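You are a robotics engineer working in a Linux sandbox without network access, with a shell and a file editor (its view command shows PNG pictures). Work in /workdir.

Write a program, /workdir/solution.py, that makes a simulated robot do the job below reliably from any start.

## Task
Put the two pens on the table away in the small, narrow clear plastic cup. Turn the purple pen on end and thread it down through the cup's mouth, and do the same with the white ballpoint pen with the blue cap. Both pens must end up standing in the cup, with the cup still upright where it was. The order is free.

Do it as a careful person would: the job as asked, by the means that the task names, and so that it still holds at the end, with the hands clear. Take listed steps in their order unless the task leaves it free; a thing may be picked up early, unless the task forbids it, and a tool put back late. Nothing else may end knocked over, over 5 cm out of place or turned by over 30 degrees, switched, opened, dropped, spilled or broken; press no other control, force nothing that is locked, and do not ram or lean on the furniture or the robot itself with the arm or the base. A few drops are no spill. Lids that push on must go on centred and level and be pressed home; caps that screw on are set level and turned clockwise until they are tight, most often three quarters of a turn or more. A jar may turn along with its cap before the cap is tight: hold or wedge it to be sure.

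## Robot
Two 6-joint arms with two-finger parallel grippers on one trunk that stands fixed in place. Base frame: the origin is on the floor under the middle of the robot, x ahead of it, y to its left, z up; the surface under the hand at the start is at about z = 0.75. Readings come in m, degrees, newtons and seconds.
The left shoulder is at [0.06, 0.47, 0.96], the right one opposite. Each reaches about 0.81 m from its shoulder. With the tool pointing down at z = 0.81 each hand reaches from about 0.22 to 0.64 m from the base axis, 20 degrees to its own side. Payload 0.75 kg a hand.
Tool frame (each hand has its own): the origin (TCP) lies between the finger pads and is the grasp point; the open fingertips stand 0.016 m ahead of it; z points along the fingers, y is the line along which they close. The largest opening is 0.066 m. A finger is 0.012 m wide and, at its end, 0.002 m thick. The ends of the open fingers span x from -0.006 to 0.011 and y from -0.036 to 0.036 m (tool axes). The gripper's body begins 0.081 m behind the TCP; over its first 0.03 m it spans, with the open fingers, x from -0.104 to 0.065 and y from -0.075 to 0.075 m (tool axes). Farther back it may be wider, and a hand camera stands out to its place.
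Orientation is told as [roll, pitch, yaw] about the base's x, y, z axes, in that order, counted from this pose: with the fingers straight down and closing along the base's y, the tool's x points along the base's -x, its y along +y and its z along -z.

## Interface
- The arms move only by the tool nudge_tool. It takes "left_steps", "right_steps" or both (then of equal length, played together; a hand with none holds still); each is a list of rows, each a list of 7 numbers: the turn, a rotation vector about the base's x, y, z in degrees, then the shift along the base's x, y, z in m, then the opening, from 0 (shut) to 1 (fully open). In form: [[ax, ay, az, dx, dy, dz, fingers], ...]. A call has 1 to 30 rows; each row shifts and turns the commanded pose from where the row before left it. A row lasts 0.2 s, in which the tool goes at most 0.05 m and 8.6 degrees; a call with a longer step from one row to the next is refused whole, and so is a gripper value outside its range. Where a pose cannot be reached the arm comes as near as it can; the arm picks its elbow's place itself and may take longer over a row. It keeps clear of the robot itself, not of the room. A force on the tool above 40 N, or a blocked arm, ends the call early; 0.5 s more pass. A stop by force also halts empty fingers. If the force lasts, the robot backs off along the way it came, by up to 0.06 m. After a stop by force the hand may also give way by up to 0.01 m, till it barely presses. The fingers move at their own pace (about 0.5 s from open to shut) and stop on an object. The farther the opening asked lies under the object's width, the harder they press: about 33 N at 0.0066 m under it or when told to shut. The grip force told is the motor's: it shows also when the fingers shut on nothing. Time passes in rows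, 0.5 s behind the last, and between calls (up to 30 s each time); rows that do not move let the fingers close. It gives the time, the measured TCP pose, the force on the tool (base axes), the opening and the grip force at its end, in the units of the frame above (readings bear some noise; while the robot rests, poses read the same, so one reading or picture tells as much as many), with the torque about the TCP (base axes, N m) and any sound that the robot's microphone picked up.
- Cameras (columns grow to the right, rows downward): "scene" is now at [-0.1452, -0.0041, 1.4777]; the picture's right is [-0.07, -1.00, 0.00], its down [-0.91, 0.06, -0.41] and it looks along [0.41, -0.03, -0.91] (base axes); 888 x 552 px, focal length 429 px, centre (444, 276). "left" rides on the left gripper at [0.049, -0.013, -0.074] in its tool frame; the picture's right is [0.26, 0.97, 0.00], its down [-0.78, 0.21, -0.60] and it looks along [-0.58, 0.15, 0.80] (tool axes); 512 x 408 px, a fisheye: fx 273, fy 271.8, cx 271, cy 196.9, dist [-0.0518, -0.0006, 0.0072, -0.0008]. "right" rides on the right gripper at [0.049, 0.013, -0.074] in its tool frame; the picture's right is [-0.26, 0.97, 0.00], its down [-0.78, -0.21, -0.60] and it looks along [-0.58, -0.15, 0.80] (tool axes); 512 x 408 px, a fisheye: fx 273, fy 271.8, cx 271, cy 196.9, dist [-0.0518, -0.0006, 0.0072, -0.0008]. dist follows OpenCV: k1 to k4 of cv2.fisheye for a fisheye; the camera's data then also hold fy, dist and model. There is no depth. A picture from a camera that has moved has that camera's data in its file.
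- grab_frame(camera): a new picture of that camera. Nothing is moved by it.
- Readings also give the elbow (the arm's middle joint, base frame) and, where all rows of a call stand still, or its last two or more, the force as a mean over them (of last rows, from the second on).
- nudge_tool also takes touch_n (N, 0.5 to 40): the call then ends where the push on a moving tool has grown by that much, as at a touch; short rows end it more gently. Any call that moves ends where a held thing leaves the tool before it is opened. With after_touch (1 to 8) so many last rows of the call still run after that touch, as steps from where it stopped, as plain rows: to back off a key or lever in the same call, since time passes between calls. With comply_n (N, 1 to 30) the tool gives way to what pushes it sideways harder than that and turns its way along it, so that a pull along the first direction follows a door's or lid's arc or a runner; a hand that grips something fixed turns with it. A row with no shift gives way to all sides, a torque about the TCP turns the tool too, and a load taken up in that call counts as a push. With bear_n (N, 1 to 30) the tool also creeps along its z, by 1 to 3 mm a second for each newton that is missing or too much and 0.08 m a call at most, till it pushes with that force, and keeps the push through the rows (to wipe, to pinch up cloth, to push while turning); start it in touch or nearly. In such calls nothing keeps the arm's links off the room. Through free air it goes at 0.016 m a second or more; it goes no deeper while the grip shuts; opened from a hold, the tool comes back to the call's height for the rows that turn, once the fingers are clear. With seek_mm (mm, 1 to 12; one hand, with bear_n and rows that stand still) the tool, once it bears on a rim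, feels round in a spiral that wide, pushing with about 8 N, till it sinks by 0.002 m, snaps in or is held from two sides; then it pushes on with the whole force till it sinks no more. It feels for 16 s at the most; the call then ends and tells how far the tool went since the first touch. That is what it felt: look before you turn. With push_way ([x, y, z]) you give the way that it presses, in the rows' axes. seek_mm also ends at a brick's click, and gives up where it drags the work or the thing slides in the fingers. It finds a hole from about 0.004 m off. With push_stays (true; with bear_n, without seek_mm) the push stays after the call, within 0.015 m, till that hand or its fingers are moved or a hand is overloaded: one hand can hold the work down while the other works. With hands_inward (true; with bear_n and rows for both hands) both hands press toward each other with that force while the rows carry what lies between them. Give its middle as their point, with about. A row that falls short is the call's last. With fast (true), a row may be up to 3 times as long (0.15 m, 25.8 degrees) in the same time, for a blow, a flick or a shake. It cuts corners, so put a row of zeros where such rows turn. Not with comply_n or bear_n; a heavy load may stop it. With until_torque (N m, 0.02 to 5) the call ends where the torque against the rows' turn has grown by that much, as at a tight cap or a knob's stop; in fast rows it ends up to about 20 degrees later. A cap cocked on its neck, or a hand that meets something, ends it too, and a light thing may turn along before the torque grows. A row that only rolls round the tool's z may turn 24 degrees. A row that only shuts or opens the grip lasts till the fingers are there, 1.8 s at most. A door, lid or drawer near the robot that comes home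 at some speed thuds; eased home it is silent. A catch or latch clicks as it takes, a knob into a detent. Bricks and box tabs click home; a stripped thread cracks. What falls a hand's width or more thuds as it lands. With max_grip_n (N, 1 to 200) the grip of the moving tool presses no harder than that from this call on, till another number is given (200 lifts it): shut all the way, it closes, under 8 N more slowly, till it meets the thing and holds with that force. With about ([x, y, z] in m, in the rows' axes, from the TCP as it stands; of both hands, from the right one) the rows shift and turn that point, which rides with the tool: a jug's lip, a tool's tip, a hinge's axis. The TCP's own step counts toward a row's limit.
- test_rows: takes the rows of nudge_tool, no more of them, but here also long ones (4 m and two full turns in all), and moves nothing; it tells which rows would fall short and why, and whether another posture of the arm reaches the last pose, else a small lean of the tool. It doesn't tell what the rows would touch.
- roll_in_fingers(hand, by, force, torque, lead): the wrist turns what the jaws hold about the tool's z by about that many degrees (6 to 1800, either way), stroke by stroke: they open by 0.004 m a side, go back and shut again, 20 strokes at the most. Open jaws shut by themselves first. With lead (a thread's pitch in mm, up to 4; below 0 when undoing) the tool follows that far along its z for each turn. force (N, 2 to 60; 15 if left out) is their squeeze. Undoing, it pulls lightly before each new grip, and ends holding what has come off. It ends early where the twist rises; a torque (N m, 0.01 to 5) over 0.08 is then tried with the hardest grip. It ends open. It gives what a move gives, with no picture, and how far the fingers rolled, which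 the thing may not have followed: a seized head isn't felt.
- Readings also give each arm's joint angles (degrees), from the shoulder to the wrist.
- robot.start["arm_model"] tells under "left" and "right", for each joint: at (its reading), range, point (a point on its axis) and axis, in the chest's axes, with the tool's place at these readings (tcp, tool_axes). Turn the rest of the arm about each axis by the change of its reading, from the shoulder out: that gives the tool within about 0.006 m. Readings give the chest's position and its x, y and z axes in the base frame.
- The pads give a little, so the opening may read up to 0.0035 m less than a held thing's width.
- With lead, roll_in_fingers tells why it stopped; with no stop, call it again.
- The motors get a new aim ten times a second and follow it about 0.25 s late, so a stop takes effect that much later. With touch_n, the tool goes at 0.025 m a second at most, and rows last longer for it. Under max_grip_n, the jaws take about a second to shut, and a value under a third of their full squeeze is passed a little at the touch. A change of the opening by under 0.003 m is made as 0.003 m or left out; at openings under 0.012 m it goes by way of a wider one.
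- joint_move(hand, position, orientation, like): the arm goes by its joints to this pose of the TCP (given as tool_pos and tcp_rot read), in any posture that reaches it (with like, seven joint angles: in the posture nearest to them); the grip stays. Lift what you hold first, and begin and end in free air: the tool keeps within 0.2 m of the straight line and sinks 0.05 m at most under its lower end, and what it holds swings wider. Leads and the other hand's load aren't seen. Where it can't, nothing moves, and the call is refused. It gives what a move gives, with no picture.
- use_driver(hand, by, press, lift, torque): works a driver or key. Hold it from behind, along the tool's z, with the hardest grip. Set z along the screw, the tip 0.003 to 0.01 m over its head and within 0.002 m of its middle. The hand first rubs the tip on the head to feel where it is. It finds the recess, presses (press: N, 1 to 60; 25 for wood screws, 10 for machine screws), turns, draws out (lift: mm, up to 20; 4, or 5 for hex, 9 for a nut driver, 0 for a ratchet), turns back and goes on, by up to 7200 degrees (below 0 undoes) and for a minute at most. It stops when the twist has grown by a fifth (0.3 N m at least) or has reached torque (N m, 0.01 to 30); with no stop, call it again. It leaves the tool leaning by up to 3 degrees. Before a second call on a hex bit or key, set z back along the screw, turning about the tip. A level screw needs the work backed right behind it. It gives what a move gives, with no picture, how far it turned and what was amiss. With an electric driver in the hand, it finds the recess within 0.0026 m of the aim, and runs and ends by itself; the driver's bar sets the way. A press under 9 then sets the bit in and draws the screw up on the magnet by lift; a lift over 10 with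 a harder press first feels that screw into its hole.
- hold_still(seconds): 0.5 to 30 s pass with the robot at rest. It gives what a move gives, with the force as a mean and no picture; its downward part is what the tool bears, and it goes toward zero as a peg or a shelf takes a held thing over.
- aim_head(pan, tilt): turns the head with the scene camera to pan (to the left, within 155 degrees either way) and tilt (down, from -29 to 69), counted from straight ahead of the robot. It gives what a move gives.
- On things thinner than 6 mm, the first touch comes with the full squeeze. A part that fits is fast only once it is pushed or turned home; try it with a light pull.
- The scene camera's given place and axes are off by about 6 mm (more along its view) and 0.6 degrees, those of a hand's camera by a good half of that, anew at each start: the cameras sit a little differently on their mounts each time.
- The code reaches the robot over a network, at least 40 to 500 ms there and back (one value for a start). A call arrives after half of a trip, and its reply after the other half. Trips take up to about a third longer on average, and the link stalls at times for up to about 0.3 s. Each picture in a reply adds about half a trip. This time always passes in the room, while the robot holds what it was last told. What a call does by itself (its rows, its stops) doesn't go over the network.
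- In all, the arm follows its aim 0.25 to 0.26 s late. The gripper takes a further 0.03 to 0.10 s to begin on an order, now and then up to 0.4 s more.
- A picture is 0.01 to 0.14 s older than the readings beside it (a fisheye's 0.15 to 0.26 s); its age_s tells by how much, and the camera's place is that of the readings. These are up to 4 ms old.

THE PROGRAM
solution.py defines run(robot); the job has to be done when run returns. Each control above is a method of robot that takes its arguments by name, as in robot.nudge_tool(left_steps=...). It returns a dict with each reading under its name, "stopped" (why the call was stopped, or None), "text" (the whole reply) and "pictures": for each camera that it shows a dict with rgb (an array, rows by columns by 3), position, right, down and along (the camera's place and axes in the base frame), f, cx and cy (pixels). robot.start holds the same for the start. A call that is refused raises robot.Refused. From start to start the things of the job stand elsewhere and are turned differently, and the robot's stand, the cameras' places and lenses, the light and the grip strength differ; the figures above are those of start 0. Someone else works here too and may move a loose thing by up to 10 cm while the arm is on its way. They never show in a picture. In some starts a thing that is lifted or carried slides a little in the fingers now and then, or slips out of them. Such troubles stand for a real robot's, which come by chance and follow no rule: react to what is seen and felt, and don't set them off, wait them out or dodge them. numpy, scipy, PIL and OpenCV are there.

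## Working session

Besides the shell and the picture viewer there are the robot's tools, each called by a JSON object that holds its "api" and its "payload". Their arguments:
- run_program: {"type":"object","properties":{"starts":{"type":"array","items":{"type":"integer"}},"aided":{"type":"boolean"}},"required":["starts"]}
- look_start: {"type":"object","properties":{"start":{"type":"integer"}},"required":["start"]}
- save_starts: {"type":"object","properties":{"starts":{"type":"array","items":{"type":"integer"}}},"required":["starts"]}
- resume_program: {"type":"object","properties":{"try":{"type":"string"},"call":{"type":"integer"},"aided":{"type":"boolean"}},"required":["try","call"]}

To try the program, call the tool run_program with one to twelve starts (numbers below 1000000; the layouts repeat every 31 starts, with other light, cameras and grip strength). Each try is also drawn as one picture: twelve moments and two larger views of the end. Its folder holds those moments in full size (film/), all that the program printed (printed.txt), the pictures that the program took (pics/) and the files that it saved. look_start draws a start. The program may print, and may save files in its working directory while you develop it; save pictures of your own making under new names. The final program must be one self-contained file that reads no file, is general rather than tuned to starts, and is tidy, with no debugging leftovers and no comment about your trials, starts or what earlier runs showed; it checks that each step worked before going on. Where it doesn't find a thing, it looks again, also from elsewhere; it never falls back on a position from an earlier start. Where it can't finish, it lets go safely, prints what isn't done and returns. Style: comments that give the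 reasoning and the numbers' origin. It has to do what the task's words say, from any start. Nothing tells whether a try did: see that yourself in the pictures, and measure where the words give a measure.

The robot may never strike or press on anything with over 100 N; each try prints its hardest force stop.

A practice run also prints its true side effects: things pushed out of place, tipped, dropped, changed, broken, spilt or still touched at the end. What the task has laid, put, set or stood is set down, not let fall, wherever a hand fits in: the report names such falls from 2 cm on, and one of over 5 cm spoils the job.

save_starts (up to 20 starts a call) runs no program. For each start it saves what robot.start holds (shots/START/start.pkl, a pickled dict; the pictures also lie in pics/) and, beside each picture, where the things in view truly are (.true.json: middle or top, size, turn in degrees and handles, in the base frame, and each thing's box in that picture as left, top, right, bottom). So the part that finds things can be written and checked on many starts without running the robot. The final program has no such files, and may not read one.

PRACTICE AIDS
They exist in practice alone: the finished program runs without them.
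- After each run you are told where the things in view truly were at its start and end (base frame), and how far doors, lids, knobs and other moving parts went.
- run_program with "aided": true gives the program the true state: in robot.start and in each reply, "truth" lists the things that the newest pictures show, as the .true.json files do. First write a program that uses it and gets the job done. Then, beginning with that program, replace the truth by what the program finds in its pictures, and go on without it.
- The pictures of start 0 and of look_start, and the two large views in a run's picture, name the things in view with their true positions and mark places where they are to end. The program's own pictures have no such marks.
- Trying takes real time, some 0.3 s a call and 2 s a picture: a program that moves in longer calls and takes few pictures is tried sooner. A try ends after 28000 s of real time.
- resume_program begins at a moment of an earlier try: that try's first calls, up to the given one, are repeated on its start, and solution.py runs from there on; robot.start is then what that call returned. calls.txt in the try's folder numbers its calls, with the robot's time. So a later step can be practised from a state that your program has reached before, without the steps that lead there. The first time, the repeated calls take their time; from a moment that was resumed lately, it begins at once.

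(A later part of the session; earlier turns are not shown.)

View /workdir/pics/a.png

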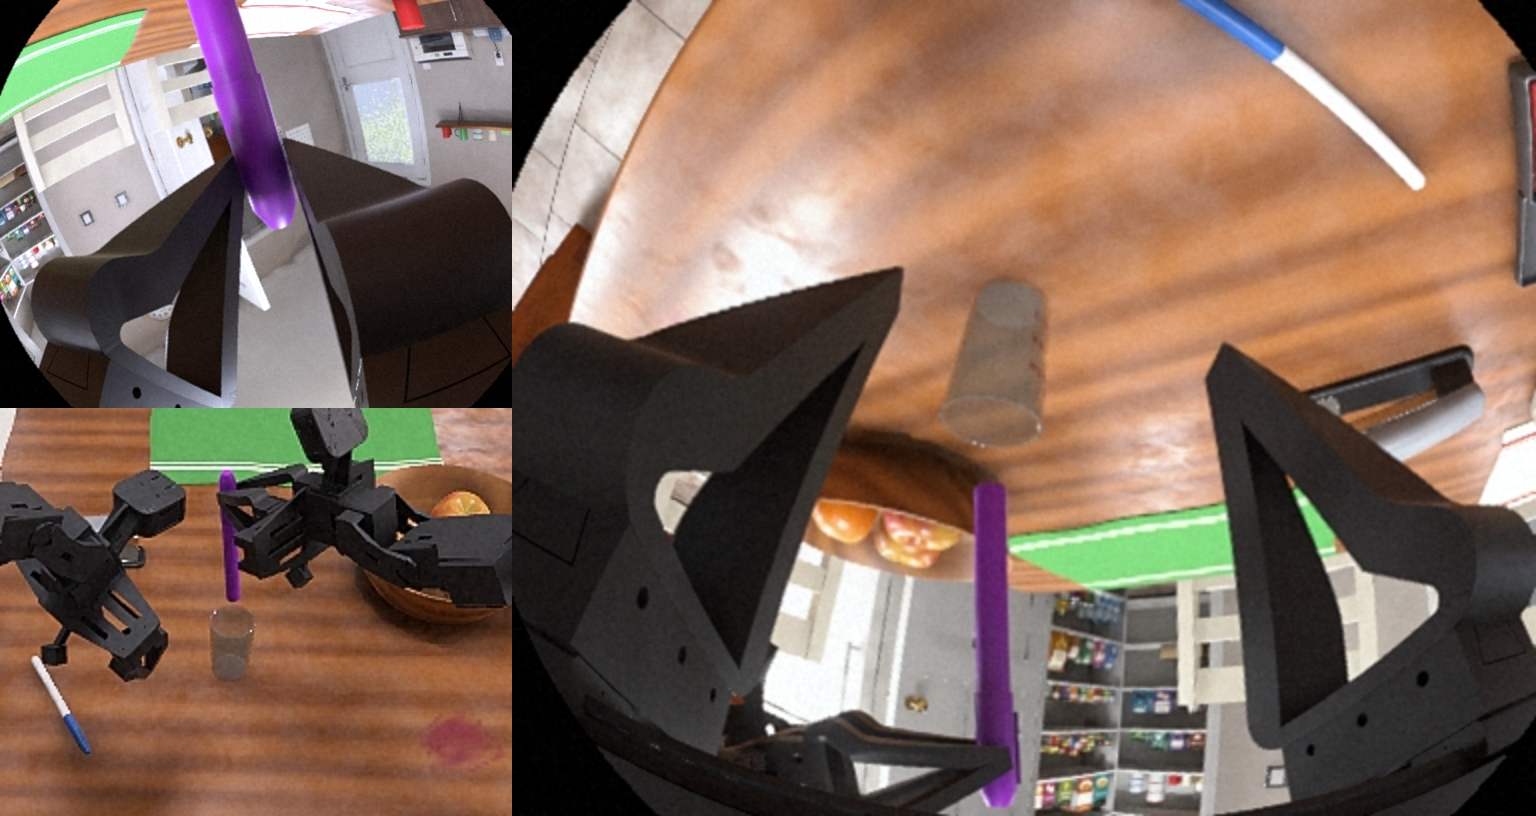

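```bash
cd /workdir && cat > src/a_base.py <<'EOF'
import itertools

import cv2
import numpy as np
from scipy.optimize import least_squares
from scipy.spatial.transform import Rotation

# ---------------------------------------------------------------- measures (m, degrees, N)
TABLE = 0.75
UP = np.array([0.0, 0.0, 1.0])
HANDS = ("left", "right")
FULL_GAP = 0.066          # the gripper's largest opening
FINGER_AHEAD = 0.016      # fingertips ahead of the TCP
PEN_LENGTH = 0.145
PEN_RADIUS = {"purple": 0.0075, "white": 0.0045}


class Trouble(Exception):
    """A step did not work; the job looks again and starts that pen anew."""


# ---------------------------------------------------------------- geometry
def turn(vector):
    """Rotation matrix of a rotation vector in degrees."""
    return Rotation.from_rotvec(np.radians(vector)).as_matrix()


def rotvec(matrix):
    return np.degrees(Rotation.from_matrix(matrix).as_rotvec())


def rot_x(deg):
    c, s = np.cos(np.radians(deg)), np.sin(np.radians(deg))
    return np.array([[1, 0, 0], [0, c, -s], [0, s, c]])


def rot_y(deg):
    c, s = np.cos(np.radians(deg)), np.sin(np.radians(deg))
    return np.array([[c, 0, s], [0, 1, 0], [-s, 0, c]])


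def rot_z(deg):
    c, s = np.cos(np.radians(deg)), np.sin(np.radians(deg))
    return np.array([[c, -s, 0], [s, c, 0], [0, 0, 1]])


def unit(v):
    return v / np.maximum(np.linalg.norm(v, axis=-1, keepdims=True), 1e-12)


def flat(v):
    return np.asarray(v) * [1, 1, 0]


def size(v):
    return float(np.linalg.norm(v))


def bearing(v):
    return float(np.degrees(np.arctan2(v[1], v[0])))


def heading(deg):
    return rot_z(deg)[:, 0]


def angle_between(a, b):
    return float(np.degrees(np.arccos(np.clip(unit(a) @ unit(b), -1, 1))))


def swing(a, b):
    """The shortest rotation that takes direction a to direction b."""
    return turn(unit(np.cross(a, b)) * angle_between(a, b))


def pointing(azimuth, down):
    """Tool axes for fingers that point along azimuth, so far below level, and close level."""
    return rot_z(azimuth) @ rot_y(down + 90)


def segment_distance(points, a, b):
    t = np.clip((points - a) @ (b - a) / ((b - a) @ (b - a)), 0, 1)
    return np.linalg.norm(points - a - t[..., None] * (b - a), axis=-1)


# ---------------------------------------------------------------- arm kinematics
# Link lengths and joint ranges are those of robot.start["arm_model"]; its third joint is fixed
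# and is left out. The left arm's waist and roll joints count the other way round.
SHOULDER = {"left": np.array([0.06, 0.47, 0.96]), "right": np.array([0.06, -0.47, 0.96])}
MIRROR = {"left": -1, "right": 1}
UPPER_ARM, FOREARM, WRIST_TO_TCP = np.array([0.06, 0.0, 0.3]), 0.3, 0.2
JOINT_LOW = np.array([-175, -104, 2, -175, -105, -175.0])
JOINT_HIGH = np.array([175, 70, 178, 175, 126, 175.0])


def forward(hand, q):
    """TCP place and tool axes at these joint angles."""
    m = MIRROR[hand]
    axes = rot_z(m * q[0]) @ rot_y(q[1])
    elbow = SHOULDER[hand] + axes @ UPPER_ARM
    axes = axes @ rot_y(q[2] - 90)
    wrist = elbow + FOREARM * axes[:, 0]
    axes = axes @ rot_x(m * q[3]) @ rot_y(q[4]) @ rot_x(m * q[5]) @ rot_y(90)
    return wrist + WRIST_TO_TCP * axes[:, 2], axes


def inverse(hand, place, axes):
    """Joint angles with the elbow up and the forearm rolled by under 90 degrees, or None."""
    m = MIRROR[hand]
    wrist = place - WRIST_TO_TCP * axes[:, 2] - SHOULDER[hand]
    upper = size(UPPER_ARM)
    cos_bend = (wrist @ wrist - upper ** 2 - FOREARM ** 2) / (2 * upper * FOREARM)
    if abs(cos_bend) > 1:
        return None
    bend, crank = np.arccos(cos_bend), np.arctan2(UPPER_ARM[0], UPPER_ARM[2])
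    lean = np.arctan2(size(wrist[:2]), wrist[2]) - np.arctan2(FOREARM * np.sin(bend), upper + FOREARM * cos_bend)
    shoulder, elbow = np.degrees([lean - crank, bend + crank])
    rest = (rot_z(bearing(wrist)) @ rot_y(shoulder + elbow - 90)).T @ axes @ rot_y(-90)
    roll = (np.degrees(np.arctan2(rest[1, 0], -rest[2, 0])) + 90) % 180 - 90
    rest = rot_x(-roll) @ rest
    pitch, spin = np.degrees([np.arctan2(-rest[2, 0], rest[0, 0]), np.arctan2(-rest[1, 2], rest[1, 1])])
    q = np.array([m * bearing(wrist), shoulder, elbow, m * roll, pitch, m * spin])
    return q if np.all(q >= JOINT_LOW) and np.all(q <= JOINT_HIGH) else None


def stretch(hand, place, axes):
    """Distance from shoulder to wrist; the straight arm has 0.606."""
    return size(place - WRIST_TO_TCP * axes[:, 2] - SHOULDER[hand])


# ---------------------------------------------------------------- one arm
class Arm:
    """Keeps book of the commanded pose, which the rows of nudge_tool count from."""

    def __init__(self, robot, hand, readings):
        self.robot, self.hand, self.readings = robot, hand, readings
        self.aim, self.aim_axes = self.place, self.axes
        self.opening = min(1.0, self.gap / FULL_GAP)

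    @property
    def place(self):
        return np.array(self.readings[self.hand + "_tool_pos"])

    @property
    def axes(self):
        roll, pitch, yaw = self.readings[self.hand + "_tcp_rot"]
        return rot_z(yaw) @ rot_y(pitch) @ rot_x(roll) @ np.diag([-1.0, 1.0, -1.0])

    @property
    def gap(self):
        return self.readings[self.hand + "_finger_gap"]

    @property
    def force(self):
        return np.array(self.readings[self.hand + "_force"])

    def play(self, poses, rest=0, **options):
        """Go through these (place, axes) poses, one a row; returns why it stopped, or None."""
        poses = poses + [poses[-1]] * rest
        for first in range(0, len(poses), 30):
            rows = []
            for place, axes in poses[first:first + 30]:
                rows.append([*map(float, rotvec(axes @ self.aim_axes.T)), *map(float, place - self.aim), self.opening])
                self.aim, self.aim_axes = place, axes
            reply = self.robot.nudge_tool(**{self.hand + "_steps": rows}, **options)
            self.readings.update(reply)
            if reply["stopped"]:
                # After a stop the robot commands about the pose that it has got to.
                self.aim, self.aim_axes = self.place, self.axes
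                return reply["stopped"]
        return None

    def line(self, place, axes=None, step=0.03, rest=0, **options):
        """Straight move with at most `step` and 6 degrees a row."""
        twist = np.zeros(3) if axes is None else rotvec(axes @ self.aim_axes.T)
        shift = place - self.aim
        n = int(max(size(shift) / step, size(twist) / 6)) + 1
        poses = [(self.aim + shift * k / n, turn(twist * k / n) @ self.aim_axes) for k in range(1, n + 1)]
        return self.play(poses, rest, **options)

    def joints_now(self):
        q = inverse(self.hand, self.aim, self.aim_axes)
        return q if q is not None else np.delete(np.array(self.readings[self.hand + "_joint angles"], float), 2)

    def sweep(self, postures, rest=0):
        """Move evenly in the joints through these postures: no joint runs into its end that way."""
        poses, start = [], self.joints_now()
        for end in postures:
            fine = [forward(self.hand, start + (end - start) * t) for t in np.linspace(0, 1, 21)]
            # The fastest twentieth sets the pace: 0.035 m or 7.5 degrees a row.
            n = int(20 * max(max(size(b[0] - a[0]) / 0.035, size(rotvec(b[1] @ a[1].T)) / 7.5)
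                             for a, b in zip(fine, fine[1:]))) + 1
            poses += [forward(self.hand, start + (end - start) * k / n) for k in range(1, n + 1)]
            start = end
        return self.play(poses, rest)

    def settle(self, place, axes, point=np.zeros(3), tolerance=0.0015, rounds=4):
        """Bring a point of the tool (tool axes) to where it would be at this pose, by the readings.

        Friction leaves the tool some millimetres off its command, so what is missing is added."""
        for _ in range(rounds):
            miss = place + axes @ point - self.place - self.axes @ point
            twist = rotvec(axes @ self.axes.T)
            if size(miss) < tolerance and size(twist) < 2:
                break
            new_axes = turn(0.7 * twist) @ self.aim_axes if size(twist) > 1 else self.aim_axes
            stopped = self.line(self.aim + miss + (self.aim_axes - new_axes) @ point, new_axes, 0.005, rest=1)
            if stopped:
                return stopped
        return None

    def fingers(self, gap, rest=2, **options):
        self.opening = float(min(1.0, gap / FULL_GAP))
        return self.play([(self.aim, self.aim_axes)], rest, **options)
EOF
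cat > dev/logger.py <<'EOF'
import pickle as _pk
class _Log:
    def __init__(s,r): s._r=r;s.start=r.start;s.Refused=r.Refused;s.log=[];s.tag=''
    def __getattr__(s,n):
        def f(**kw):
            o=getattr(s._r,n)(**kw)
            s.log.append((n,s.tag,kw,o))
            if o.get('stopped'): print('STOP',len(s.log),o['stopped'][:200])
            return o
        return f
    def dump(s): _pk.dump((s.start,s.log),open('log.pkl','wb'))
_run=run
def run(robot):
    np.set_printoptions(suppress=True,linewidth=200,precision=4)
    r=_Log(robot)
    try: _run(r)
    finally: r.dump()
EOF
cat > dev/e3.py <<'EOF'
NAME={'purple':'gel pen','white':'ballpoint pen','cup':'water measure'}
def run(robot):
    rd=dict(robot.start);A={h:Arm(robot,h,rd) for h in HANDS};T={}
    def look(cam,tag):
        robot.tag=tag;o=robot.grab_frame(camera=cam);rd.update(o);robot.tag=''
        for t in o['truth']: T[t['name']]=t
    def cen(k): return np.array(T[NAME[k]]['centre'])
    def show(tag): print(tag,*[(k,T[NAME[k]]['centre'],T[NAME[k]].get('tilt')) for k in NAME])
    def park(h): A[h].sweep([inverse(h,SHOULDER[h]+[.27,0,.05],pointing(0,90))])
    robot.aim_head(pan=0,tilt=50)
    for h in HANDS: park(h)
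    look('scene','survey')
    order=[('purple','right','left'),('white','left','right')]
    if size(cen('white')-cen('cup'))<size(cen('purple')-cen('cup')): order=order[::-1]
    for n,(k,h,oh) in enumerate(order):
        a,ob=A[h],A[oh];r=PEN_RADIUS[k];best=None
        d=heading(T[NAME[k]]['yaw']+90)
        for e,th in itertools.product((1,-1),(10,5,15)):
            M=pointing(bearing(-e*d),90+th);p=cen(k)-.048*e*d-.012*M[:,2];p[2]=.767
            q=inverse(h,p,M);q2=inverse(h,p+.11*UP,M)
            if q is None or q2 is None: continue
            c=abs(th-10)*.002+max(0,stretch(h,p,M)-.53)+max(0,.16-size(p-cen('cup')))*.5+max(0,abs(q[5])-160)*.002
            if best is None or c<best[0]: best=c,p,M,q2,th
        c,p,M,q2,th=best
        a.opening=.55;qq=q2.copy();qq[1]-=15
        a.sweep([qq,q2],rest=2);look(h,'hover1 '+k)
        a.line(p+.04*UP,M,.02);a.settle(p+.04*UP,M);look(h,'hover2 '+k)
        a.line(p+.010*UP,M,.01);f0=a.force[2]
        for i in range(12):
            a.line(a.aim-.0025*UP)
            if a.force[2]>f0+7: break
        print(k,'touch z',a.place[2],a.force,f0);a.line(a.aim+.002*UP);look(h,'down '+k)
        a.fingers(0,rest=6,max_grip_n=22);print('gap',a.gap)
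        a.line(p+.11*UP,M,.02,rest=1);look(h,'held '+k);print('gap',a.gap)
        c=cen('cup');az=bearing(c-SHOULDER[h]);M=pointing(az,th);pi=flat(c)+(.75+.075+.025+.123)*UP-.012*heading(az)
        back=pi-.1*heading(az)+.04*UP
        qq=a.joints_now();qq[1]-=15
        a.sweep([qq,inverse(h,back-.04*heading(az),pointing(az,55)),inverse(h,back,M)])
        oa=bearing(c-SHOULDER[oh]);Mo=pointing(oa,70);po=flat(c)+.905*UP-.16*heading(oa)
        ob.opening=1.;ob.sweep([inverse(oh,po+.08*UP-.03*heading(oa),Mo),inverse(oh,po,Mo)],rest=2)
        look(oh,'cup '+k);look('scene','cup '+k)
        side=-.012*heading(az) if n else -.004*heading(az)
        pi=pi+side;a.line(pi,M,.02);a.settle(pi,M)
        for i in range(2):
            look(oh,'above '+k);look('scene','above '+k);show('above')
            err=flat(c+side-cen(k))+(.75+.075+.02+.0725-cen(k)[2])*UP
            tl=90-T[NAME[k]]['tilt'];print('err',err,tl)
            pt=a.axes.T@(cen(k)-a.place);M=turn(np.cross(UP,heading(az))*tl)@a.axes
            pi=cen(k)+err-M@pt;a.settle(pi,M,pt)
        look(h,'own '+k)
        for dz in (.03,.03,.028):
            pi=pi-dz*UP;a.line(a.aim-dz*UP,step=.006);a.settle(pi,M,pt,.002,2);look(oh,'in '+k);look('scene','in '+k);show('in')
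        a.fingers(a.gap+.012,rest=4);look(oh,'released '+k);show('released')
        a.line(a.aim-.05*heading(az)+.01*UP,step=.01);a.line(a.aim+.12*UP-.03*heading(az));look(oh,'after '+k);show('after')
        a.sweep([inverse(h,back-.04*heading(az),pointing(az,55))]);park(h);ob.line(ob.aim+.1*UP-.03*heading(oa));park(oh);look('scene','survey')
EOF
cat src/a_base.py dev/e3.py dev/logger.py > solution.py; python3 -c "
exec(open('src/a_base.py').read())
q=np.array([30,20,100,-40,-30,160.]);print(inverse('left',*forward('left',q)),inverse('right',*forward('right',q*[1,1,1,-1,-1,-1])));print(pointing(0,90).round(2),pointing(180,100).round(2))"
```

```text
[ 30.  20. 100. -40. -30. 160.] [  30.   20.  100.   40.   30. -160.]
[[-1.  0.  0.]
 [ 0.  1.  0.]
 [-0.  0. -1.]] [[ 0.98 -0.    0.17]
 [-0.   -1.   -0.  ]
 [ 0.17  0.   -0.98]]
```

{"api": "run_program", "payload": {"starts": [2,5], "aided": true}}

```text
start 2: the program ran to its end; ended at 198 s after 133 calls; force stops 0; side effects: none; picture: runs/006_start2/film.png
truly, at the start (base frame, m): gel pen middle [0.446, -0.136, 0.757], turned 123.0 degrees; water measure middle [0.364, -0.009, 0.788], turned 138.0 degrees; ballpoint pen middle [0.42, 0.094, 0.755], turned -81.0 degrees; PAID stamp middle [0.37, 0.25, 0.789], turned -90.0 degrees; ink pad middle [0.54, 0.24, 0.758], turned -90.0 degrees; water bill envelope middle [0.42, 0.38, 0.752], turned 96.0 degrees; calculator TOTAL key middle [0.643, 0.247, 0.768], slid to -0.0 (shut 0.0, open 0.002); stapler arm middle [0.68, 0.081, 0.791], turned to -0.0 degrees (shut 0.0, open 9.0); calculator TIMES key middle [0.643, 0.279, 0.768], slid to -0.0 (shut 0.0, open 0.002); orange middle [0.603, -0.375, 0.788]
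truly, at the end (base frame, m): gel pen middle [0.404, -0.037, 0.757], turned -101.0 degrees; water measure middle [0.354, 0.017, 0.788], turned 146.0 degrees; ballpoint pen middle [0.364, 0.007, 0.823], turned 38.0 degrees; junk mail envelope middle [0.43, 0.52, 0.76], turned 94.0 degrees; junk mail envelope middle [0.43, 0.52, 0.756], turned 91.0 degrees; junk mail envelope middle [0.43, 0.52, 0.752], turned 88.0 degrees; water bill envelope middle [0.42, 0.38, 0.752], turned 96.0 degrees; junk mail envelope middle [0.43, 0.65, 0.76], turned 94.0 degrees; PAID stamp middle [0.37, 0.25, 0.789], turned -90.0 degrees; junk mail envelope middle [0.43, 0.65, 0.756], turned 91.0 degrees; junk mail envelope middle [0.43, 0.65, 0.752], turned 88.0 degrees; ink pad middle [0.54, 0.24, 0.758], turned -90.0 degrees; calculator 0 key middle [0.643, 0.343, 0.768], slid to -0.0 (shut 0.0, open 0.002); calculator 00 key middle [0.643, 0.311, 0.768], slid to -0.0 (shut 0.0, open 0.002); calculator 1 key middle [0.67, 0.343, 0.768], slid to -0.0 (shut 0.0, open 0.002); pillar candle middle [0.68, 0.62, 0.795], turned 90.0 degrees
truly, parts that move: calculator TOTAL key slides from 0 (shut) to 2 (open) mm: -0 at the start, -0 to -0 on the way, -0 at the end; stapler arm turns from 0 (shut) to 9 (open) degrees: -0 at the start, -0 to -0 on the way, -0 at the end; calculator TIMES key slides from 0 (shut) to 2 (open) mm: -0 at the start, -0 to -0 on the way, -0 at the end; calculator 0 key slides from 0 (shut) to 2 (open) mm: -0 at the start, -0 to -0 on the way, -0 at the end; calculator 00 key slides from 0 (shut) to 2 (open) mm: -0 at the start, -0 to -0 on the way, -0 at the end; calculator 1 key slides from 0 (shut) to 2 (open) mm: -0 at the start, -0 to -0 on the way, -0 at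 the end; calculator PLUS key slides from 0 (shut) to 2 (open) mm: -0 at the start, -0 to -0 on the way, -0 at the end; calculator 3 key slides from 0 (shut) to 2 (open) mm: -0 at the start, -0 to -0 on the way, -0 at the end
white touch z 0.7679 [-3.9  3.2 16.3] 5.7
gap 0.0092
gap 0.0092
above ('purple', [0.446, -0.136, 0.757], 0) ('white', [0.363, -0.003, 0.919], 86) ('cup', [0.364, -0.009, 0.788], 0)
err [-0.0011 -0.0026 -0.0015] 4
above ('purple', [0.446, -0.136, 0.757], 0) ('white', [0.361, -0.007, 0.914], 81) ('cup', [0.364, -0.009, 0.788], 0)
err [0.0009 0.0014 0.0035] 9
in ('purple', [0.446, -0.136, 0.757], 0) ('white', [0.359, 0.0, 0.885], 67) ('cup', [0.356, 0.002, 0.792], 19)
in ('purple', [0.446, -0.136, 0.757], 0) ('white', [0.361, -0.002, 0.862], 68) ('cup', [0.355, 0.005, 0.792], 23)
in ('purple', [0.446, -0.136, 0.757], 0) ('white', [0.36, -0.001, 0.823], 69) ('cup', [0.354, 0.012, 0.788], 0)
released ('purple', [0.446, -0.136, 0.757], 0) ('white', [0.361, 0.0, 0.823], 68) ('cup', [0.354, 0.012, 0.788], 0)
after ('purple', [0.446, -0.136, 0.757], 0) ('white', [0.361, 0.0, 0.823], 68) ('cup', [0.354, 0.012, 0.788], 0)
purple touch z 0.767 [ 1.4  0.9 14.9] 5.6
gap 0.0155
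gap 0.0155
above ('purple', [0.35, -0.008, 0.914], 85) ('white', [0.361, 0.0, 0.823], 68) ('cup', [0.354, 0.012, 0.788], 0)
err [-0.0022  0.0098  0.0035] 5
above ('purple', [0.346, 0.003, 0.915], 79) ('white', [0.361, 0.0, 0.823], 68) ('cup', [0.354, 0.012, 0.788], 0)
err [ 0.0018 -0.0012  0.0025] 11
in ('purple', [0.345, 0.003, 0.888], 68) ('white', [0.361, 0.0, 0.823], 68) ('cup', [0.354, 0.012, 0.788], 0)
in ('purple', [0.346, 0.003, 0.858], 68) ('white', [0.361, 0.005, 0.824], 68) ('cup', [0.354, 0.018, 0.788], 1)
in ('purple', [0.347, 0.002, 0.829], 68) ('white', [0.377, 0.02, 0.825], 72) ('cup', [0.36, 0.023, 0.791], 11)
released ('purple', [0.336, -0.022, 0.823], 85) ('white', [0.364, 0.007, 0.823], 68) ('cup', [0.354, 0.017, 0.788], 0)
after ('purple', [0.404, -0.037, 0.757], 60) ('white', [0.364, 0.007, 0.823], 68) ('cup', [0.354, 0.017, 0.788], 0)

start 5: the program ran to its end; ended at 158 s after 136 calls; force stops 0; side effects: water measure tipped; water measure was pushed out of place; picture: runs/006_start5/film.png
truly, at the start (base frame, m): gel pen middle [0.475, -0.003, 0.757], turned 153.0 degrees; water measure middle [0.569, 0.004, 0.788], turned -7.0 degrees; ballpoint pen middle [0.404, 0.211, 0.755], turned -98.0 degrees; PAID stamp middle [0.32, 0.35, 0.789], turned -90.0 degrees; ink pad middle [0.49, 0.34, 0.758], turned -90.0 degrees; stapler arm middle [0.63, 0.182, 0.791], turned to -0.0 degrees (shut 0.0, open 9.0); stapler middle [0.63, 0.18, 0.766], turned 90.0 degrees; calculator TOTAL key middle [0.593, 0.347, 0.768], slid to -0.0 (shut 0.0, open 0.002); calculator TIMES key middle [0.593, 0.379, 0.768], slid to -0.0 (shut 0.0, open 0.002); calculator PLUS key middle [0.62, 0.347, 0.768], slid to -0.0 (shut 0.0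, open 0.002); water bill envelope middle [0.37, 0.48, 0.752], turned 96.0 degrees; calculator 3 key middle [0.62, 0.379, 0.768], slid to -0.0 (shut 0.0, open 0.002); calculator 00 key middle [0.593, 0.411, 0.768], slid to -0.0 (shut 0.0, open 0.002); calculator MINUS key middle [0.647, 0.347, 0.768], slid to -0.0 (shut 0.0, open 0.002); calculator 2 key middle [0.62, 0.411, 0.768], slid to -0.0 (shut 0.0, open 0.002); calculator 6 key middle [0.647, 0.379, 0.768], slid to -0.0 (shut 0.0, open 0.002)
truly, at the end (base frame, m): gel pen middle [0.54, 0.03, 0.757], turned 149.0 degrees; water measure middle [0.616, 0.041, 0.771], turned -33.0 degrees; ballpoint pen middle [0.63, -0.032, 0.755], turned 79.0 degrees; PAID stamp middle [0.32, 0.35, 0.789], turned -90.0 degrees; water bill envelope middle [0.37, 0.48, 0.752], turned 96.0 degrees; junk mail envelope middle [0.38, 0.62, 0.76], turned 94.0 degrees; junk mail envelope middle [0.38, 0.62, 0.756], turned 91.0 degrees; junk mail envelope middle [0.38, 0.62, 0.752], turned 88.0 degrees; ink pad middle [0.49, 0.34, 0.758], turned -90.0 degrees; calculator 0 key middle [0.593, 0.443, 0.768], slid to -0.0 (shut 0.0, open 0.002); calculator 00 key middle [0.593, 0.411, 0.768], slid to -0.0 (shut 0.0, open 0.002); junk mail envelope middle [0.38, 0.75, 0.76], turned 94.0 degrees; junk mail envelope middle [0.38, 0.75, 0.756], turned 91.0 degrees; junk mail envelope middle [0.38, 0.75, 0.752], turned 88.0 degrees; calculator TIMES key middle [0.593, 0.379, 0.768], slid to -0.0 (shut 0.0, open 0.002); calculator TOTAL key middle [0.593, 0.347, 0.768], slid to -0.0 (shut 0.0, open 0.002)
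truly, parts that move: stapler arm turns from 0 (shut) to 9 (open) degrees: -0 at the start, -0 to -0 on the way, -0 at the end; calculator TOTAL key slides from 0 (shut) to 2 (open) mm: -0 at the start, -0 to -0 on the way, -0 at the end; calculator TIMES key slides from 0 (shut) to 2 (open) mm: -0 at the start, -0 to -0 on the way, -0 at the end; calculator PLUS key slides from 0 (shut) to 2 (open) mm: -0 at the start, -0 to -0 on the way, -0 at the end; calculator 3 key slides from 0 (shut) to 2 (open) mm: -0 at the start, -0 to -0 on the way, -0 at the end; calculator 00 key slides from 0 (shut) to 2 (open) mm: -0 at the start, -0 to -0 on the way, -0 at the end; calculator MINUS key slides from 0 (shut) to 2 (open) mm: -0 at the start, -0 to -0 on the way, -0 at the end; calculator 2 key slides from 0 (shut) to 2 (open) mm: -0 at the start, -0 to -0 on the way, -0 at the end
purple touch z 0.7635 [-1.6 -3.1 11.8] 4.5
gap 0.0155
gap 0.0155
above ('purple', [0.56, -0.008, 0.925], 82) ('white', [0.404, 0.211, 0.755], 0) ('cup', [0.569, 0.004, 0.788], 0)
err [ 0.0061  0.0093 -0.0075] 8
above ('purple', [0.565, 0.002, 0.917], 75) ('white', [0.404, 0.211, 0.755], 0) ('cup', [0.569, 0.004, 0.788], 0)
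err [ 0.0011 -0.0007  0.0005] 15
in ('purple', [0.565, 0.001, 0.887], 59) ('white', [0.404, 0.211, 0.755], 0) ('cup', [0.569, 0.004, 0.788], 0)
in ('purple', [0.564, 0.002, 0.852], 59) ('white', [0.404, 0.211, 0.755], 0) ('cup', [0.573, 0.01, 0.79], 10)
in ('purple', [0.563, 0.002, 0.825], 59) ('white', [0.404, 0.211, 0.755], 0) ('cup', [0.579, 0.016, 0.792], 22)
released ('purple', [0.54, 0.029, 0.757], 120) ('white', [0.404, 0.211, 0.755], 0) ('cup', [0.616, 0.042, 0.771], 88)
after ('purple', [0.54, 0.029, 0.757], 120) ('white', [0.404, 0.211, 0.755], 0) ('cup', [0.616, 0.042, 0.771], 88)
white touch z 0.7662 [-0.7  1.3 12.4] 4.0
gap 0.0092
gap 0.0092
above ('purple', [0.54, 0.029, 0.757], 120) ('white', [0.607, 0.061, 0.917], 82) ('cup', [0.616, 0.042, 0.771], 88)
err [-0.0005 -0.0117  0.0005] 8
above ('purple', [0.54, 0.029, 0.757], 120) ('white', [0.604, 0.047, 0.919], 75) ('cup', [0.616, 0.042, 0.771], 88)
err [ 0.0025  0.0023 -0.0015] 15
in ('purple', [0.54, 0.029, 0.757], 120) ('white', [0.605, 0.048, 0.887], 62) ('cup', [0.616, 0.042, 0.771], 88)
in ('purple', [0.54, 0.029, 0.757], 120) ('white', [0.607, 0.05, 0.857], 61) ('cup', [0.616, 0.042, 0.771], 88)
in ('purple', [0.54, 0.029, 0.757], 120) ('white', [0.606, 0.05, 0.83], 61) ('cup', [0.616, 0.042, 0.771], 88)
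released ('purple', [0.54, 0.03, 0.757], 120) ('white', [0.63, -0.032, 0.755], 60) ('cup', [0.616, 0.041, 0.771], 88)
after ('purple', [0.54, 0.03, 0.757], 120) ('white', [0.63, -0.032, 0.755], 60) ('cup', [0.616, 0.041, 0.771], 88)
```

```bash
cd /workdir && sed -i "s/tl=90-T\[NAME\[k\]\]\['tilt'\];/tl=T[NAME[k]]['tilt']-90;/; s/^            pi=cen(k)+err-M@pt;a.settle(pi,M,pt)/            pi=cen(k)+err-M@pt;a.line(a.aim+pi-a.place,M@a.axes.T@a.aim_axes,.01,rest=1);a.settle(pi,M,pt)/" dev/e3.py && cat > dev/logger.py <<'EOF'
import pickle as _pk, builtins as _bi
_out=open('out.txt','w')
def print(*a,**k):
    _bi.print(*a,**k,file=_out);_out.flush()
class _Log:
    def __init__(s,r): s._r=r;s.start=r.start;s.Refused=r.Refused;s.log=[];s.tag=''
    def __getattr__(s,n):
        def f(**kw):
            o=getattr(s._r,n)(**kw)
            s.log.append((n,s.tag,kw,o))
            if o.get('stopped'): print('STOP',len(s.log),o['stopped'][:200])
            return o
        return f
    def dump(s): _pk.dump((s.start,s.log),open('log.pkl','wb'))
_run=run
def run(robot):
    np.set_printoptions(suppress=True,linewidth=200,precision=4)
    r=_Log(robot)
    try: _run(r)
    finally: r.dump()
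EOF
cat src/a_base.py dev/e3.py dev/logger.py > solution.py; ls -la runs/006_start2 | head
```

```text
total 42380
drwxr-xr-x 4 agent agent     4096 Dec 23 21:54 .
drwxr-xr-x 7 agent agent     4096 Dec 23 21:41 ..
-rw-r--r-- 1 agent agent     2880 Jan  1  1970 calls.txt
drwxr-xr-x 2 agent agent     4096 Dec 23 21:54 film
-rw-r--r-- 1 agent agent  1694393 Jan  1  1970 film.png
-rw-r--r-- 1 agent agent 41658356 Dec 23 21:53 log.pkl
drwxr-xr-x 2 agent agent     4096 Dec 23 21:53 pics
-rw-r--r-- 1 agent agent     1848 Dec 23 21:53 printed.txt
-rw-r--r-- 1 agent agent    12475 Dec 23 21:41 solution.py
```

{"api": "run_program", "payload": {"starts": [1,5,14,28], "aided": true}}

```text
start 1: the program crashed; ended at 74 s after 65 calls; force stops 0; side effects: none; picture: runs/007_start1/film.png
truly, at the start (base frame, m): gel pen middle [0.331, -0.114, 0.757], turned 80.0 degrees; water measure middle [0.523, 0.035, 0.788], turned -129.0 degrees; ballpoint pen middle [0.454, 0.113, 0.755], turned -90.0 degrees; PAID stamp middle [0.32, 0.25, 0.789], turned -90.0 degrees; ink pad middle [0.49, 0.24, 0.758], turned -90.0 degrees; water bill envelope middle [0.37, 0.38, 0.752], turned 96.0 degrees; stapler arm middle [0.63, 0.081, 0.791], turned to -0.0 degrees (shut 0.0, open 9.0); calculator TOTAL key middle [0.593, 0.247, 0.768], slid to -0.0 (shut 0.0, open 0.002); calculator TIMES key middle [0.593, 0.279, 0.768], slid to -0.0 (shut 0.0, open 0.002); stapler middle [0.63, 0.08, 0.766], turned 90.0 degrees; calculator PLUS key middle [0.62, 0.247, 0.768], slid to -0.0 (shut 0.0, open 0.002); calculator 00 key middle [0.593, 0.311, 0.768], slid to -0.0 (shut 0.0, open 0.002); calculator 3 key middle [0.62, 0.279, 0.768], slid to -0.0 (shut 0.0, open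 0.002); apple middle [0.6, -0.303, 0.788], turned 90.0 degrees; calculator MINUS key middle [0.647, 0.247, 0.768], slid to -0.0 (shut 0.0, open 0.002); orange middle [0.553, -0.375, 0.788]
truly, at the end (base frame, m): gel pen middle [0.331, -0.114, 0.757], turned 80.0 degrees; water measure middle [0.523, 0.035, 0.788], turned -129.0 degrees; ballpoint pen middle [0.517, 0.04, 0.826], turned 73.0 degrees; stapler arm middle [0.63, 0.081, 0.791], turned to -0.0 degrees (shut 0.0, open 9.0); ink pad middle [0.49, 0.24, 0.758], turned -90.0 degrees; stapler middle [0.63, 0.08, 0.766], turned 90.0 degrees; PAID stamp middle [0.32, 0.25, 0.789], turned -90.0 degrees; calculator TOTAL key middle [0.593, 0.247, 0.768], slid to -0.0 (shut 0.0, open 0.002); apple middle [0.6, -0.303, 0.788], turned 90.0 degrees; calculator PLUS key middle [0.62, 0.247, 0.768], slid to -0.0 (shut 0.0, open 0.002); calculator TIMES key middle [0.593, 0.279, 0.768], slid to -0.0 (shut 0.0, open 0.002); calculator MINUS key middle [0.647, 0.247, 0.768], slid to -0.0 (shut 0.0, open 0.002); calculator 3 key middle [0.62, 0.279, 0.768], slid to -0.0 (shut 0.0, open 0.002); orange middle [0.553, -0.375, 0.788]; calculator 00 key middle [0.593, 0.311, 0.768], slid to -0.0 (shut 0.0, open 0.002); fruit bowl middle [0.6, -0.35, 0.786], turned 90.0 degrees
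truly, parts that move: stapler arm turns from 0 (shut) to 9 (open) degrees: -0 at the start, -0 to -0 on the way, -0 at the end; calculator TOTAL key slides from 0 (shut) to 2 (open) mm: -0 at the start, -0 to -0 on the way, -0 at the end; calculator TIMES key slides from 0 (shut) to 2 (open) mm: -0 at the start, -0 to -0 on the way, -0 at the end; calculator PLUS key slides from 0 (shut) to 2 (open) mm: -0 at the start, -0 to -0 on the way, -0 at the end; calculator 00 key slides from 0 (shut) to 2 (open) mm: -0 at the start, -0 to -0 on the way, -0 at the end; calculator 3 key slides from 0 (shut) to 2 (open) mm: -0 at the start, -0 to -0 on the way, -0 at the end; calculator MINUS key slides from 0 (shut) to 2 (open) mm: -0 at the start, -0 to -0 on the way, -0 at the end; calculator 0 key slides from 0 (shut) to 2 (open) mm: -0 at the start, -0 to -0 on the way, -0 at the end
Traceback (most recent call last):
  File "solution.py", line 288, in run
    try: _run(r)
         ~~~~^^^
  File "solution.py", line 269, in run
    a.sweep([inverse(h,back-.04*heading(az),pointing(az,55))]);park(h);ob.line(ob.aim+.1*UP-.03*heading(oa));park(oh);look('scene','survey')
    ~~~~~~~^^^^^^^^^^^^^^^^^^^^^^^^^^^^^^^^^^^^^^^^^^^^^^^^^^^
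  File "solution.py", line 195, in sweep
    return self.play(poses, rest)
           ~~~~~~~~~^^^^^^^^^^^^^
  File "solution.py", line 165, in play
    reply = self.robot.nudge_tool(**{self.hand + "_steps": rows}, **options)
  File "solution.py", line 278, in f
    o=getattr(s._r,n)(**kw)
Refused: row 1 steps farther than a row can; nothing moved

start 5: the program ran to its end; ended at 161 s after 136 calls; force stops 0; side effects: none; picture: runs/007_start5/film.png
truly, at the start (base frame, m): gel pen middle [0.475, -0.003, 0.757], turned 153.0 degrees; water measure middle [0.569, 0.004, 0.788], turned -7.0 degrees; ballpoint pen middle [0.404, 0.211, 0.755], turned -98.0 degrees; PAID stamp middle [0.32, 0.35, 0.789], turned -90.0 degrees; ink pad middle [0.49, 0.34, 0.758], turned -90.0 degrees; stapler arm middle [0.63, 0.182, 0.791], turned to -0.0 degrees (shut 0.0, open 9.0); stapler middle [0.63, 0.18, 0.766], turned 90.0 degrees; calculator TOTAL key middle [0.593, 0.347, 0.768], slid to -0.0 (shut 0.0, open 0.002); calculator TIMES key middle [0.593, 0.379, 0.768], slid to -0.0 (shut 0.0, open 0.002); calculator PLUS key middle [0.62, 0.347, 0.768], slid to -0.0 (shut 0.0, open 0.002); water bill envelope middle [0.37, 0.48, 0.752], turned 96.0 degrees; calculator 3 key middle [0.62, 0.379, 0.768], slid to -0.0 (shut 0.0, open 0.002); calculator 00 key middle [0.593, 0.411, 0.768], slid to -0.0 (shut 0.0, open 0.002); calculator MINUS key middle [0.647, 0.347, 0.768], slid to -0.0 (shut 0.0, open 0.002); calculator 2 key middle [0.62, 0.411, 0.768], slid to -0.0 (shut 0.0, open 0.002); calculator 6 key middle [0.647, 0.379, 0.768], slid to -0.0 (shut 0.0, open 0.002)
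truly, at the end (base frame, m): gel pen middle [0.568, 0.0, 0.826], turned -46.0 degrees; water measure middle [0.566, 0.006, 0.788], turned -5.0 degrees; ballpoint pen middle [0.56, 0.011, 0.826], turned 50.0 degrees; PAID stamp middle [0.32, 0.35, 0.789], turned -90.0 degrees; ink pad middle [0.49, 0.34, 0.758], turned -90.0 degrees; water bill envelope middle [0.37, 0.48, 0.752], turned 96.0 degrees; calculator TIMES key middle [0.593, 0.379, 0.768], slid to -0.0 (shut 0.0, open 0.002); calculator 00 key middle [0.593, 0.411, 0.768], slid to -0.0 (shut 0.0, open 0.002); calculator TOTAL key middle [0.593, 0.347, 0.768], slid to -0.0 (shut 0.0, open 0.002); calculator 0 key middle [0.593, 0.443, 0.768], slid to -0.0 (shut 0.0, open 0.002); calculator 3 key middle [0.62, 0.379, 0.768], slid to -0.0 (shut 0.0, open 0.002); calculator 2 key middle [0.62, 0.411, 0.768], slid to -0.0 (shut 0.0, open 0.002); calculator PLUS key middle [0.62, 0.347, 0.768], slid to -0.0 (shut 0.0, open 0.002); orange middle [0.553, -0.275, 0.788]; calculator 1 key middle [0.62, 0.443, 0.768], slid to -0.0 (shut 0.0, open 0.002); calculator 6 key middle [0.647, 0.379, 0.768], slid to -0.0 (shut 0.0, open 0.002)
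truly, parts that move: stapler arm turns from 0 (shut) to 9 (open) degrees: -0 at the start, -0 to -0 on the way, -0 at the end; calculator TOTAL key slides from 0 (shut) to 2 (open) mm: -0 at the start, -0 to -0 on the way, -0 at the end; calculator TIMES key slides from 0 (shut) to 2 (open) mm: -0 at the start, -0 to -0 on the way, -0 at the end; calculator PLUS key slides from 0 (shut) to 2 (open) mm: -0 at the start, -0 to -0 on the way, -0 at the end; calculator 3 key slides from 0 (shut) to 2 (open) mm: -0 at the start, -0 to -0 on the way, -0 at the end; calculator 00 key slides from 0 (shut) to 2 (open) mm: -0 at the start, -0 to -0 on the way, -0 at the end; calculator MINUS key slides from 0 (shut) to 2 (open) mm: -0 at the start, -0 to -0 on the way, -0 at the end; calculator 2 key slides from 0 (shut) to 2 (open) mm: -0 at the start, -0 to -0 on the way, -0 at the end

start 14: the program ran to its end; ended at 176 s after 127 calls; force stops 0; side effects: none; picture: runs/007_start14/film.png
truly, at the start (base frame, m): gel pen middle [0.318, -0.077, 0.757], turned 26.0 degrees; water measure middle [0.447, -0.078, 0.788], turned 34.0 degrees; ballpoint pen middle [0.331, 0.15, 0.755], turned 79.0 degrees; PAID stamp middle [0.32, 0.25, 0.789], turned -90.0 degrees; ink pad middle [0.49, 0.24, 0.758], turned -90.0 degrees; water bill envelope middle [0.37, 0.38, 0.752], turned 96.0 degrees; calculator TOTAL key middle [0.593, 0.247, 0.768], slid to -0.0 (shut 0.0, open 0.002); calculator TIMES key middle [0.593, 0.279, 0.768], slid to -0.0 (shut 0.0, open 0.002); calculator 00 key middle [0.593, 0.311, 0.768], slid to -0.0 (shut 0.0, open 0.002); calculator PLUS key middle [0.62, 0.247, 0.768], slid to -0.0 (shut 0.0, open 0.002); stapler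 arm middle [0.63, 0.081, 0.791], turned to -0.0 degrees (shut 0.0, open 9.0); calculator 3 key middle [0.62, 0.279, 0.768], slid to -0.0 (shut 0.0, open 0.002); calculator 0 key middle [0.593, 0.343, 0.768], slid to -0.0 (shut 0.0, open 0.002); calculator 2 key middle [0.62, 0.311, 0.768], slid to -0.0 (shut 0.0, open 0.002); calculator MINUS key middle [0.647, 0.247, 0.768], slid to -0.0 (shut 0.0, open 0.002); stapler middle [0.63, 0.08, 0.766], turned 90.0 degrees
truly, at the end (base frame, m): gel pen middle [0.446, -0.084, 0.826], turned -50.0 degrees; water measure middle [0.445, -0.076, 0.788], turned 34.0 degrees; ballpoint pen middle [0.439, -0.07, 0.826], turned 34.0 degrees; junk mail envelope middle [0.38, 0.52, 0.76], turned 94.0 degrees; junk mail envelope middle [0.38, 0.52, 0.756], turned 91.0 degrees; junk mail envelope middle [0.38, 0.52, 0.752], turned 88.0 degrees; water bill envelope middle [0.37, 0.38, 0.752], turned 96.0 degrees; junk mail envelope middle [0.38, 0.65, 0.76], turned 94.0 degrees; junk mail envelope middle [0.38, 0.65, 0.756], turned 91.0 degrees; junk mail envelope middle [0.38, 0.65, 0.752], turned 88.0 degrees; PAID stamp middle [0.32, 0.25, 0.789], turned -90.0 degrees; orange middle [0.553, -0.375, 0.788]; ink pad middle [0.49, 0.24, 0.758], turned -90.0 degrees; calculator 0 key middle [0.593, 0.343, 0.768], slid to -0.0 (shut 0.0, open 0.002); fruit bowl middle [0.6, -0.35, 0.786], turned 90.0 degrees; apple middle [0.6, -0.303, 0.788], turned 90.0 degrees
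truly, parts that move: calculator TOTAL key slides from 0 (shut) to 2 (open) mm: -0 at the start, -0 to -0 on the way, -0 at the end; calculator TIMES key slides from 0 (shut) to 2 (open) mm: -0 at the start, -0 to -0 on the way, -0 at the end; calculator 00 key slides from 0 (shut) to 2 (open) mm: -0 at the start, -0 to -0 on the way, -0 at the end; calculator PLUS key slides from 0 (shut) to 2 (open) mm: -0 at the start, -0 to -0 on the way, -0 at the end; stapler arm turns from 0 (shut) to 9 (open) degrees: -0 at the start, -0 to -0 on the way, -0 at the end; calculator 3 key slides from 0 (shut) to 2 (open) mm: -0 at the start, -0 to -0 on the way, -0 at the end; calculator 0 key slides from 0 (shut) to 2 (open) mm: -0 at the start, -0 to -0 on the way, -0 at the end; calculator 2 key slides from 0 (shut) to 2 (open) mm: -0 at the start, -0 to -0 on the way, -0 at the end

start 28: the program ran to its end; ended at 221 s after 137 calls; force stops 0; side effects: none; picture: runs/007_start28/film.png
truly, at the start (base frame, m): gel pen middle [0.37, -0.052, 0.757], turned 29.0 degrees; water measure middle [0.521, 0.091, 0.788], turned 111.0 degrees; ballpoint pen middle [0.338, 0.174, 0.755], turned -132.0 degrees; PAID stamp middle [0.32, 0.35, 0.789], turned -90.0 degrees; apple middle [0.6, -0.203, 0.788], turned 90.0 degrees; orange middle [0.553, -0.275, 0.788]; ink pad middle [0.49, 0.34, 0.758], turned -90.0 degrees; fruit bowl middle [0.6, -0.25, 0.786], turned 90.0 degrees; apple middle [0.641, -0.273, 0.788], turned -170.0 degrees; water bill envelope middle [0.37, 0.48, 0.752], turned 96.0 degrees; calculator TOTAL key middle [0.593, 0.347, 0.768], slid to -0.0 (shut 0.0, open 0.002); stapler arm middle [0.63, 0.182, 0.791], turned to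 -0.0 degrees (shut 0.0, open 9.0); calculator TIMES key middle [0.593, 0.379, 0.768], slid to -0.0 (shut 0.0, open 0.002); calculator PLUS key middle [0.62, 0.347, 0.768], slid to -0.0 (shut 0.0, open 0.002)
truly, at the end (base frame, m): gel pen middle [0.512, 0.084, 0.826], turned 141.0 degrees; water measure middle [0.519, 0.089, 0.788], turned 106.0 degrees; ballpoint pen middle [0.518, 0.095, 0.826], turned -132.0 degrees; water bill envelope middle [0.37, 0.48, 0.752], turned 96.0 degrees; PAID stamp middle [0.32, 0.35, 0.789], turned -90.0 degrees; junk mail envelope middle [0.38, 0.62, 0.76], turned 94.0 degrees; junk mail envelope middle [0.38, 0.62, 0.756], turned 91.0 degrees; junk mail envelope middle [0.38, 0.62, 0.752], turned 88.0 degrees; apple middle [0.6, -0.203, 0.788], turned 90.0 degrees; ink pad middle [0.49, 0.34, 0.758], turned -90.0 degrees; stapler arm middle [0.63, 0.182, 0.791], turned to -0.0 degrees (shut 0.0, open 9.0); orange middle [0.553, -0.275, 0.788]; fruit bowl middle [0.6, -0.25, 0.786], turned 90.0 degrees; calculator 0 key middle [0.593, 0.443, 0.768], slid to -0.0 (shut 0.0, open 0.002); calculator 00 key middle [0.593, 0.411, 0.768], slid to -0.0 (shut 0.0, open 0.002); stapler middle [0.63, 0.18, 0.766], turned 90.0 degrees
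truly, parts that move: calculator TOTAL key slides from 0 (shut) to 2 (open) mm: -0 at the start, -0 to -0 on the way, -0 at the end; stapler arm turns from 0 (shut) to 9 (open) degrees: -0 at the start, -0 to -0 on the way, -0 at the end; calculator TIMES key slides from 0 (shut) to 2 (open) mm: -0 at the start, -0 to -0 on the way, -0 at the end; calculator PLUS key slides from 0 (shut) to 2 (open) mm: -0 at the start, -0 to -0 on the way, -0 at the end; calculator 0 key slides from 0 (shut) to 2 (open) mm: -0 at the start, -0 to -0 on the way, -0 at the end; calculator 00 key slides from 0 (shut) to 2 (open) mm: -0 at the start, -0 to -0 on the way, -0 at the end; calculator 1 key slides from 0 (shut) to 2 (open) mm: -0 at the start, -0 to -0 on the way, -0 at the end; calculator MINUS key slides from 0 (shut) to 2 (open) mm: -0 at the start, -0 to -0 on the way, -0 at the end
```

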